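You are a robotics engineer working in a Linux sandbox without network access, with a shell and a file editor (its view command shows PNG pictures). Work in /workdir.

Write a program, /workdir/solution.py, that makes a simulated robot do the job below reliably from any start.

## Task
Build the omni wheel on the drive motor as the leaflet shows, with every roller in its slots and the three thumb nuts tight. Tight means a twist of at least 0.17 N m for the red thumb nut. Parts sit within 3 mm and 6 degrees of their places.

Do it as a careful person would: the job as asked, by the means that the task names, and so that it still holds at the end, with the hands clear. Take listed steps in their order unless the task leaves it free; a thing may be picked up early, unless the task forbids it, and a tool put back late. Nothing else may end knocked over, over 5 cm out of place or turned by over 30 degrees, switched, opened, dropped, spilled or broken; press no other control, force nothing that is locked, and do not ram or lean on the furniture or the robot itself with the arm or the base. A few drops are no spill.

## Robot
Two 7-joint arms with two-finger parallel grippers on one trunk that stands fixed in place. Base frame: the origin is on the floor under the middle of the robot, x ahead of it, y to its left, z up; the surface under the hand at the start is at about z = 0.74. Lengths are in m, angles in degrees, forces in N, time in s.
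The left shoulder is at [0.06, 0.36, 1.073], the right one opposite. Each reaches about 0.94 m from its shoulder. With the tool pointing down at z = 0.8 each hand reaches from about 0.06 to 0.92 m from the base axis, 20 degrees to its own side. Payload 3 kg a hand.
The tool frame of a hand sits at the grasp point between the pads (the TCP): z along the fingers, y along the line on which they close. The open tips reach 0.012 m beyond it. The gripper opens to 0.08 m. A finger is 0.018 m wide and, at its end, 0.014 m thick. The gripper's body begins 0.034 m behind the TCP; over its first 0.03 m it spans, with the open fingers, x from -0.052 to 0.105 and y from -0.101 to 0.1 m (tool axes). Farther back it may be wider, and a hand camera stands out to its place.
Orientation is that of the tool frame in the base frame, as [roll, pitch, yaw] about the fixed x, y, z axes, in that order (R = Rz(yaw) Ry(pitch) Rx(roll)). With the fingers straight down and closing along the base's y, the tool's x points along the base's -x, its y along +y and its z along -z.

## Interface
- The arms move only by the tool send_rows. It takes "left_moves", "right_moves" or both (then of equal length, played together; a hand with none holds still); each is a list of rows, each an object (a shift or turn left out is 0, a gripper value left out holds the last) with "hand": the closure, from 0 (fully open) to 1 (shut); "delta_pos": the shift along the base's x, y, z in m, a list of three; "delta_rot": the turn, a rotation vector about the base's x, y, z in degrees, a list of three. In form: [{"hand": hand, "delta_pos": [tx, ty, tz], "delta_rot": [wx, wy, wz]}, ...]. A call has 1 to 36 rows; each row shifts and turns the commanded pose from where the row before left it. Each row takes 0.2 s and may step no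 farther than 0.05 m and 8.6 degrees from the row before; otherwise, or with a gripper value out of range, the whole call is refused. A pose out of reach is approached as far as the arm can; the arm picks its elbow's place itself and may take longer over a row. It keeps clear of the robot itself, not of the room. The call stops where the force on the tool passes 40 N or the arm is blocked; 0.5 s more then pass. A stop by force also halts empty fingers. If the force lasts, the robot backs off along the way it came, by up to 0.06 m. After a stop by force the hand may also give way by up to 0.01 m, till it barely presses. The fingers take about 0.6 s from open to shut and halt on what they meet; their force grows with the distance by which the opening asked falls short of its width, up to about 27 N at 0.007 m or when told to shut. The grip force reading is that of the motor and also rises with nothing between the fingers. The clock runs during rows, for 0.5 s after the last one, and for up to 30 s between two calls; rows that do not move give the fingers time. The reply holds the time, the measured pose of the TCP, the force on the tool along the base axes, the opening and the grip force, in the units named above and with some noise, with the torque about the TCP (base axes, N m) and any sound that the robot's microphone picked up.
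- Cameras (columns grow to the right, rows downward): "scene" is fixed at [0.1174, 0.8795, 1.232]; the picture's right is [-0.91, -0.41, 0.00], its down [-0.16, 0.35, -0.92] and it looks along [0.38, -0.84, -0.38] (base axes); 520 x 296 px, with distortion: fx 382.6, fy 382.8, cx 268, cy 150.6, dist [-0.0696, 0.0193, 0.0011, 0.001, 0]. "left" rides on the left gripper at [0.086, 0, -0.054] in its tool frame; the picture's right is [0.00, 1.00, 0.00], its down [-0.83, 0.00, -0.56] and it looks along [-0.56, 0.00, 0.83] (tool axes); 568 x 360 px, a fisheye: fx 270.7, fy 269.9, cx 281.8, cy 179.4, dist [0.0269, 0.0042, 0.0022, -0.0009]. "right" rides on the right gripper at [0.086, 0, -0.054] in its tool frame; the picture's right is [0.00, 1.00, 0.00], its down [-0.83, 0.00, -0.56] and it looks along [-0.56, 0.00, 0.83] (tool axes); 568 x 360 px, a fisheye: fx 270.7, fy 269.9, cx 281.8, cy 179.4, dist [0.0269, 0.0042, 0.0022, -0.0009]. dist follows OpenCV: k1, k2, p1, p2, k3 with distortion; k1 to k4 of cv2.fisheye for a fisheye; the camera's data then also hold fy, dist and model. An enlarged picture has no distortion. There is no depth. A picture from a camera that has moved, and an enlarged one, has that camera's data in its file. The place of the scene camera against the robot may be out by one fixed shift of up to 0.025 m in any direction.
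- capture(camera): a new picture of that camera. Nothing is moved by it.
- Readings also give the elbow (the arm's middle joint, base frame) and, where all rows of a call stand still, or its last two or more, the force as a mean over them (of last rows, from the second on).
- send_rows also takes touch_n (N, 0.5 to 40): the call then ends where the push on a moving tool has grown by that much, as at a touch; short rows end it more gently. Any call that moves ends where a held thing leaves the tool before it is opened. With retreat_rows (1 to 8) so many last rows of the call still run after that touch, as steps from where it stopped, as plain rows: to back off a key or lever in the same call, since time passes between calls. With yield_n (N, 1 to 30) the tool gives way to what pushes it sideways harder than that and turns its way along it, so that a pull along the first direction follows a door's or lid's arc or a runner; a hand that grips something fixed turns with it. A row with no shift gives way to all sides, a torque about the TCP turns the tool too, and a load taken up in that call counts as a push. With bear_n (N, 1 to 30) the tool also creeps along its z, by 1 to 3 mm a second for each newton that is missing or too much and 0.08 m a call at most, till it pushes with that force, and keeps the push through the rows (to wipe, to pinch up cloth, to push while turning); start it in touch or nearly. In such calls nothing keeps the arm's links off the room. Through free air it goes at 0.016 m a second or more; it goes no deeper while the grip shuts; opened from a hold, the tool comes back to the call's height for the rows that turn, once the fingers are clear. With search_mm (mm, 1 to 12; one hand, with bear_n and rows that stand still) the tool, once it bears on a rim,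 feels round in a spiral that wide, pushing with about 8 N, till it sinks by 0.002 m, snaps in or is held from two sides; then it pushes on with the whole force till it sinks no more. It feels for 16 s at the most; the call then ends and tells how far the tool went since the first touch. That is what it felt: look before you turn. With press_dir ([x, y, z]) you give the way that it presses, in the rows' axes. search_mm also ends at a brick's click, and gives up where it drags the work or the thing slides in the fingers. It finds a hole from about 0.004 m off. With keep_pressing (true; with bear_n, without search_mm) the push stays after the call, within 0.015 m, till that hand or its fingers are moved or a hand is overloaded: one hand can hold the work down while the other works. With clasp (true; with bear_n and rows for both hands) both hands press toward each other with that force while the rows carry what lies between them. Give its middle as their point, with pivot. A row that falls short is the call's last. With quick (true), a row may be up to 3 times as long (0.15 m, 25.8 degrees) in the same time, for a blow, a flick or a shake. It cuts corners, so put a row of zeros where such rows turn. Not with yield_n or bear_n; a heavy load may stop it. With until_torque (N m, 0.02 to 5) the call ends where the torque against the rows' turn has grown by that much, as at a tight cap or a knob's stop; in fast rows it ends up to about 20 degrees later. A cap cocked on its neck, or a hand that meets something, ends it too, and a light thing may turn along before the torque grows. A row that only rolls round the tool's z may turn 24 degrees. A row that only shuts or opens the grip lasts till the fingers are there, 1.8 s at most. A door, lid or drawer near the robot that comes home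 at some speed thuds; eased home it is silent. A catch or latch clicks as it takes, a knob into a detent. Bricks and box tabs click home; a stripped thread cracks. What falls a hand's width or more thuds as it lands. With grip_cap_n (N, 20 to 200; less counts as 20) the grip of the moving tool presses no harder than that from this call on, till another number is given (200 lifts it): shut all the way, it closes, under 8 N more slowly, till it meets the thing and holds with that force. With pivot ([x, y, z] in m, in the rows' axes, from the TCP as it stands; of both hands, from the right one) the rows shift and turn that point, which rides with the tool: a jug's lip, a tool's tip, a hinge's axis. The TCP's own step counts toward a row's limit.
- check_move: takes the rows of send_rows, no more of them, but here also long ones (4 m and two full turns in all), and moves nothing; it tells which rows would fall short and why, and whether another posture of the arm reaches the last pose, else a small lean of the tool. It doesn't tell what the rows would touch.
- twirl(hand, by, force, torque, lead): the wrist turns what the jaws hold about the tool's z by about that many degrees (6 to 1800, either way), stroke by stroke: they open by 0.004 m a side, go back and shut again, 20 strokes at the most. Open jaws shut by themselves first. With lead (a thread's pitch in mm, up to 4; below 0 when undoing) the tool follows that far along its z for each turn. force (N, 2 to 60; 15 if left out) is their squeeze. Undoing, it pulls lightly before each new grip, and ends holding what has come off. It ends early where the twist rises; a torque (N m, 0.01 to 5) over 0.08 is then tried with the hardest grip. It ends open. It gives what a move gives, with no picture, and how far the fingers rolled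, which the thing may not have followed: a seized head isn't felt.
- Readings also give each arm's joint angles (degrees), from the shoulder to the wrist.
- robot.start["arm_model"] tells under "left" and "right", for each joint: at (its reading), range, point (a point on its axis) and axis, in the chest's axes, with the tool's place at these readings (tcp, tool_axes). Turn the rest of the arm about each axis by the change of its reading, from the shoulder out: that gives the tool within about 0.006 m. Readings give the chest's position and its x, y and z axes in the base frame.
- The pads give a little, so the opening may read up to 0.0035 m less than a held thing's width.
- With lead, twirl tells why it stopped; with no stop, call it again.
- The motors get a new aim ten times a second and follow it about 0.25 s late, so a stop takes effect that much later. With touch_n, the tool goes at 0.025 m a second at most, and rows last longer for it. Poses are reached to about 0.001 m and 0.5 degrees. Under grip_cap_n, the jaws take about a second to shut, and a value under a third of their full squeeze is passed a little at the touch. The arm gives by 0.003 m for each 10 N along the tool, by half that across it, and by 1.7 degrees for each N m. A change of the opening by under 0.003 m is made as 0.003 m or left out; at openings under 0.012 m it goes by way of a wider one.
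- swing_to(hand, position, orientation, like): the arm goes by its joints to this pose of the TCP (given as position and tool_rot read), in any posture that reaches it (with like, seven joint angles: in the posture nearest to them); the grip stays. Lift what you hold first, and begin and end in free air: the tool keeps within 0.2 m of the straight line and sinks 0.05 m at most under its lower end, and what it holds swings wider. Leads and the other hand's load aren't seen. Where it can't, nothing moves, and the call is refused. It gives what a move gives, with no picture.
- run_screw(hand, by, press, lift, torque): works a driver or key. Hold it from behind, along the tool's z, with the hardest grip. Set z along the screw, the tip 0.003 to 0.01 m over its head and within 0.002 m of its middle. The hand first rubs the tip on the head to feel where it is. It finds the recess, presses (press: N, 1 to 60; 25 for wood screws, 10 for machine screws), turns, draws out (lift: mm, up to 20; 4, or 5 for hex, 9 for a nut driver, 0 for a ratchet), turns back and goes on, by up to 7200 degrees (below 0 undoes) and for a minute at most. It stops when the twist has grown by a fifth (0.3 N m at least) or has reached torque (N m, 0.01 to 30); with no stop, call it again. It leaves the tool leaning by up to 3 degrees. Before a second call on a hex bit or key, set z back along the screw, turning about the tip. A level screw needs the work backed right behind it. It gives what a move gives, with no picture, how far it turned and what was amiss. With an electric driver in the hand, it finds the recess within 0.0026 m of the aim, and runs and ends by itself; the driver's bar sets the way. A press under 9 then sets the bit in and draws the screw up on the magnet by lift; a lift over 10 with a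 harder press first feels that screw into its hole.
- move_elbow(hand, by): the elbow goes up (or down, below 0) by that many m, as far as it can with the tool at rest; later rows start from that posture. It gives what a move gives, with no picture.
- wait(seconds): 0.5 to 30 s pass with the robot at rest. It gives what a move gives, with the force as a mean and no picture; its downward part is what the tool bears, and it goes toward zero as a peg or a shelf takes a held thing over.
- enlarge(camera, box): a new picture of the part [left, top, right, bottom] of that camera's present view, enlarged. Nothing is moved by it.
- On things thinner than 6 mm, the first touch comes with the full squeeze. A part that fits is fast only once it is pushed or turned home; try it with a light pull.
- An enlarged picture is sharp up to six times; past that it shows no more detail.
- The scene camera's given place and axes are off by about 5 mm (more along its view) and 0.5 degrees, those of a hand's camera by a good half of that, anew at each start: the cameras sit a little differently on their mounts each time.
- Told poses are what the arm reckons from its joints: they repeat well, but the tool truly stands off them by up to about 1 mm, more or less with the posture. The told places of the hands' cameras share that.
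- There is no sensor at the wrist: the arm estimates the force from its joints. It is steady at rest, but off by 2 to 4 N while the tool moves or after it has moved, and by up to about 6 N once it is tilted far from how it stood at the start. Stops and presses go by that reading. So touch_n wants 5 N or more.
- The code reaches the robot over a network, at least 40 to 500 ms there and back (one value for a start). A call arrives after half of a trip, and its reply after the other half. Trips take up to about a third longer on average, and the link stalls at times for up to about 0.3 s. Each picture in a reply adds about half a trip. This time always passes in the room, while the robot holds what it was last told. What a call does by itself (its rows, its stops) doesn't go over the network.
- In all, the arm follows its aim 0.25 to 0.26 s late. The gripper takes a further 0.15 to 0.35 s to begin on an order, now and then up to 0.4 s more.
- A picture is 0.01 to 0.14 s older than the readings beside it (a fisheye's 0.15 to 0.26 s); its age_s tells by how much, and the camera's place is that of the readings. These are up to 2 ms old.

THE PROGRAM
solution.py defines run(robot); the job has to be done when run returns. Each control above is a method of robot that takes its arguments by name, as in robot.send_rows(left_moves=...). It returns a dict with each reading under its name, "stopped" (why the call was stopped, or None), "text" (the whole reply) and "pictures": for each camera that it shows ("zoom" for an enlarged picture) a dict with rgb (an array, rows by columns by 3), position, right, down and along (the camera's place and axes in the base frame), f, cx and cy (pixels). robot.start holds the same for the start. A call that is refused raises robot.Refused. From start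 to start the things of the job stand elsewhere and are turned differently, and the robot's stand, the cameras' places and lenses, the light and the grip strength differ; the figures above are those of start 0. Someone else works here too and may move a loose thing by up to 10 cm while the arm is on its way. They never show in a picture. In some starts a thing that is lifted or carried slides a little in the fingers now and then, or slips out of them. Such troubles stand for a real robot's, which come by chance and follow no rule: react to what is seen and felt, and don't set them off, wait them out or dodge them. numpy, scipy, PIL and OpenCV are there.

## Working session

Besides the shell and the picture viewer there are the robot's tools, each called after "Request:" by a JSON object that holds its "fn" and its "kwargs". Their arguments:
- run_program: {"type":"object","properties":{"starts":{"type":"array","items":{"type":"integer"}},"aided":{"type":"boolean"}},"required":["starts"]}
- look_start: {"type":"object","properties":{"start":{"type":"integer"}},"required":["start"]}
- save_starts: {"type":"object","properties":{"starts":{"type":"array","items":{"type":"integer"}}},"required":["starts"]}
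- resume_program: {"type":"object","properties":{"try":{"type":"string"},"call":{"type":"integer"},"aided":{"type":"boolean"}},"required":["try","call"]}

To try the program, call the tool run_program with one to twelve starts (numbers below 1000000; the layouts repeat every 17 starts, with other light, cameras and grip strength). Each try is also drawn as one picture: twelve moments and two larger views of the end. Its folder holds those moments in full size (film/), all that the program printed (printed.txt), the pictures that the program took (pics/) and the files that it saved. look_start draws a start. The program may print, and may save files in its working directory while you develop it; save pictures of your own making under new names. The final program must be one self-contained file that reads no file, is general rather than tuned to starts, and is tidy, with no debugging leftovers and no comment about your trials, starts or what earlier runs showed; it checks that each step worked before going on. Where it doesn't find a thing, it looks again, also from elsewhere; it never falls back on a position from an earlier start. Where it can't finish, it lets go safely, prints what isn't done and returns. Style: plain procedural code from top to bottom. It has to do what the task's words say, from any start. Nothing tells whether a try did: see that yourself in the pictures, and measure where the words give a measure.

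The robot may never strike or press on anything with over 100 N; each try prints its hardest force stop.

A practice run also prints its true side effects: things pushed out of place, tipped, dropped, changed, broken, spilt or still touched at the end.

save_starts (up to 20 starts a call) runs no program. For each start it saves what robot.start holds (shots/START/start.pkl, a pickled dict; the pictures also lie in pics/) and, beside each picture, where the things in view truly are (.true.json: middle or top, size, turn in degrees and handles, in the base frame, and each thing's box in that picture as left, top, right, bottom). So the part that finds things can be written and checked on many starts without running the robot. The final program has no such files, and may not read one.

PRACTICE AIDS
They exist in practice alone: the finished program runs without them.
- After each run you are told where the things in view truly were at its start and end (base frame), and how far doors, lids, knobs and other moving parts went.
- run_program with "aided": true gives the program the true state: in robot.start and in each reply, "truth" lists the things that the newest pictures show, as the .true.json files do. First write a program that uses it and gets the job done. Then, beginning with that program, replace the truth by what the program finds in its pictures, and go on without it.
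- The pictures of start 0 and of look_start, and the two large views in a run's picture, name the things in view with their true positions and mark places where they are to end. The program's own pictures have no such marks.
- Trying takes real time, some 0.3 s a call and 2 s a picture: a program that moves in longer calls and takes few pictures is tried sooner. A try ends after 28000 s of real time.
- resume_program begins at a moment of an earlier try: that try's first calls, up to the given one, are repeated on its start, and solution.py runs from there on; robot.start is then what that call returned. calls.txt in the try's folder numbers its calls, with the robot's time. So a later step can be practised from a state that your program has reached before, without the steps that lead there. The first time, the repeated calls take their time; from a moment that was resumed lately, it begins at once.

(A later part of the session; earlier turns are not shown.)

View /workdir/tmp/m1.png

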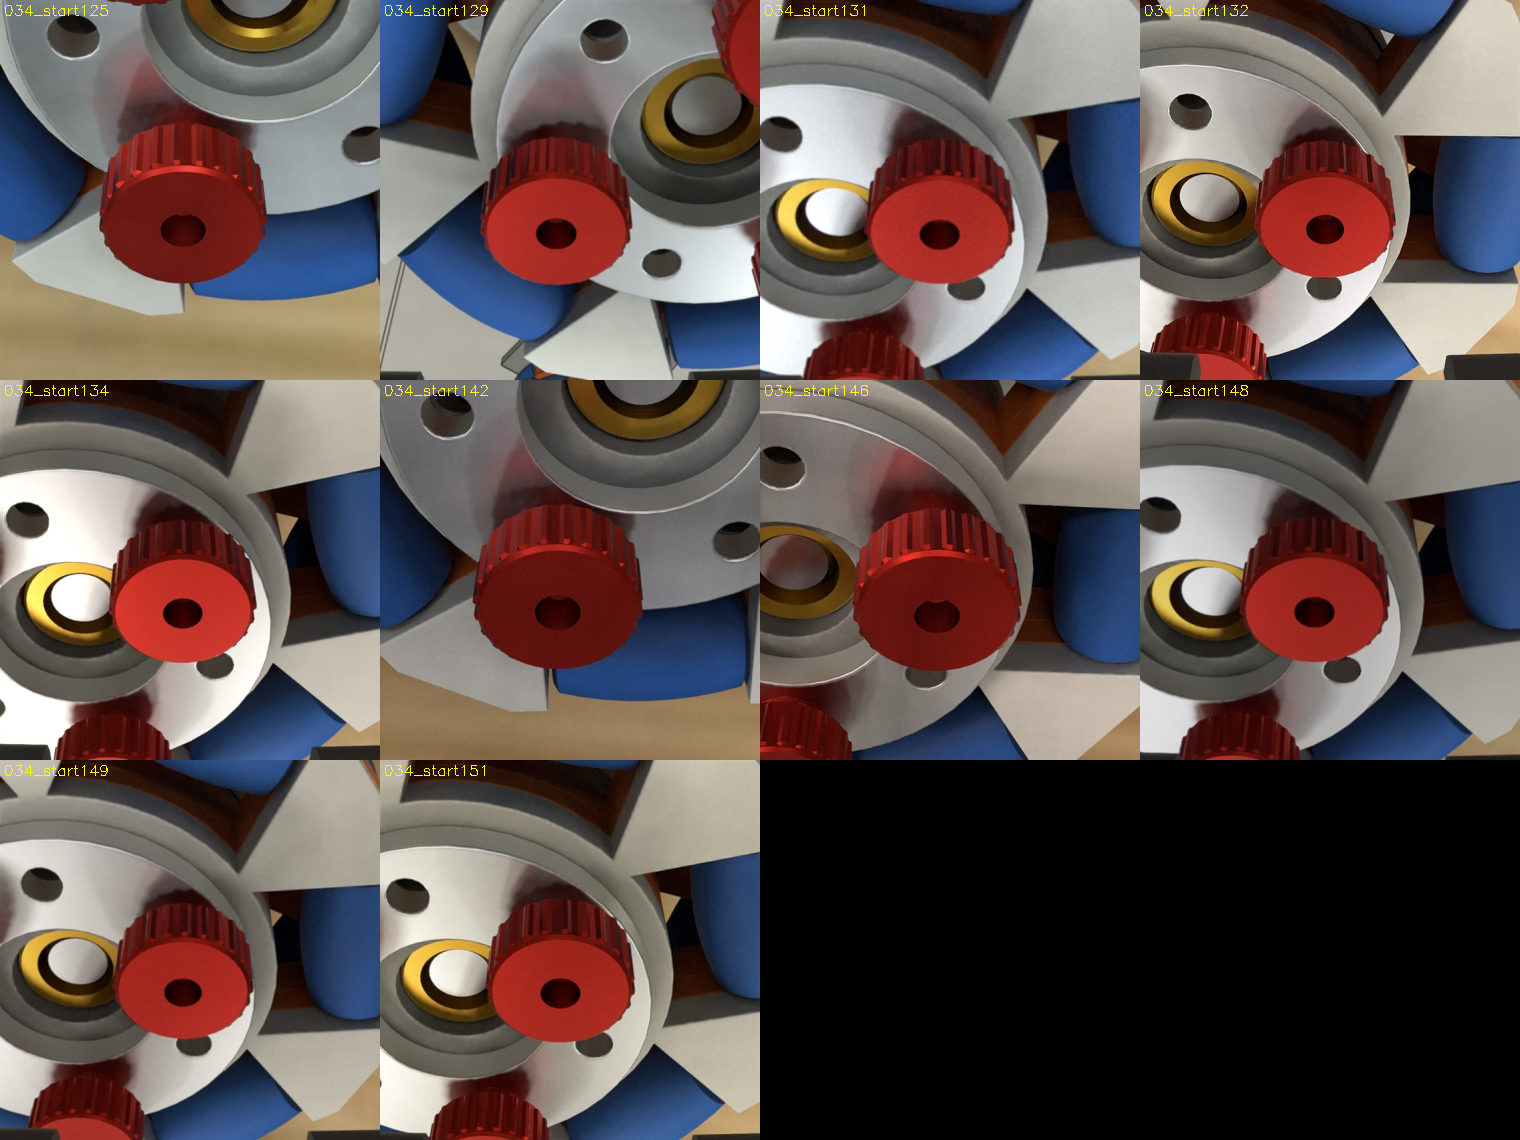

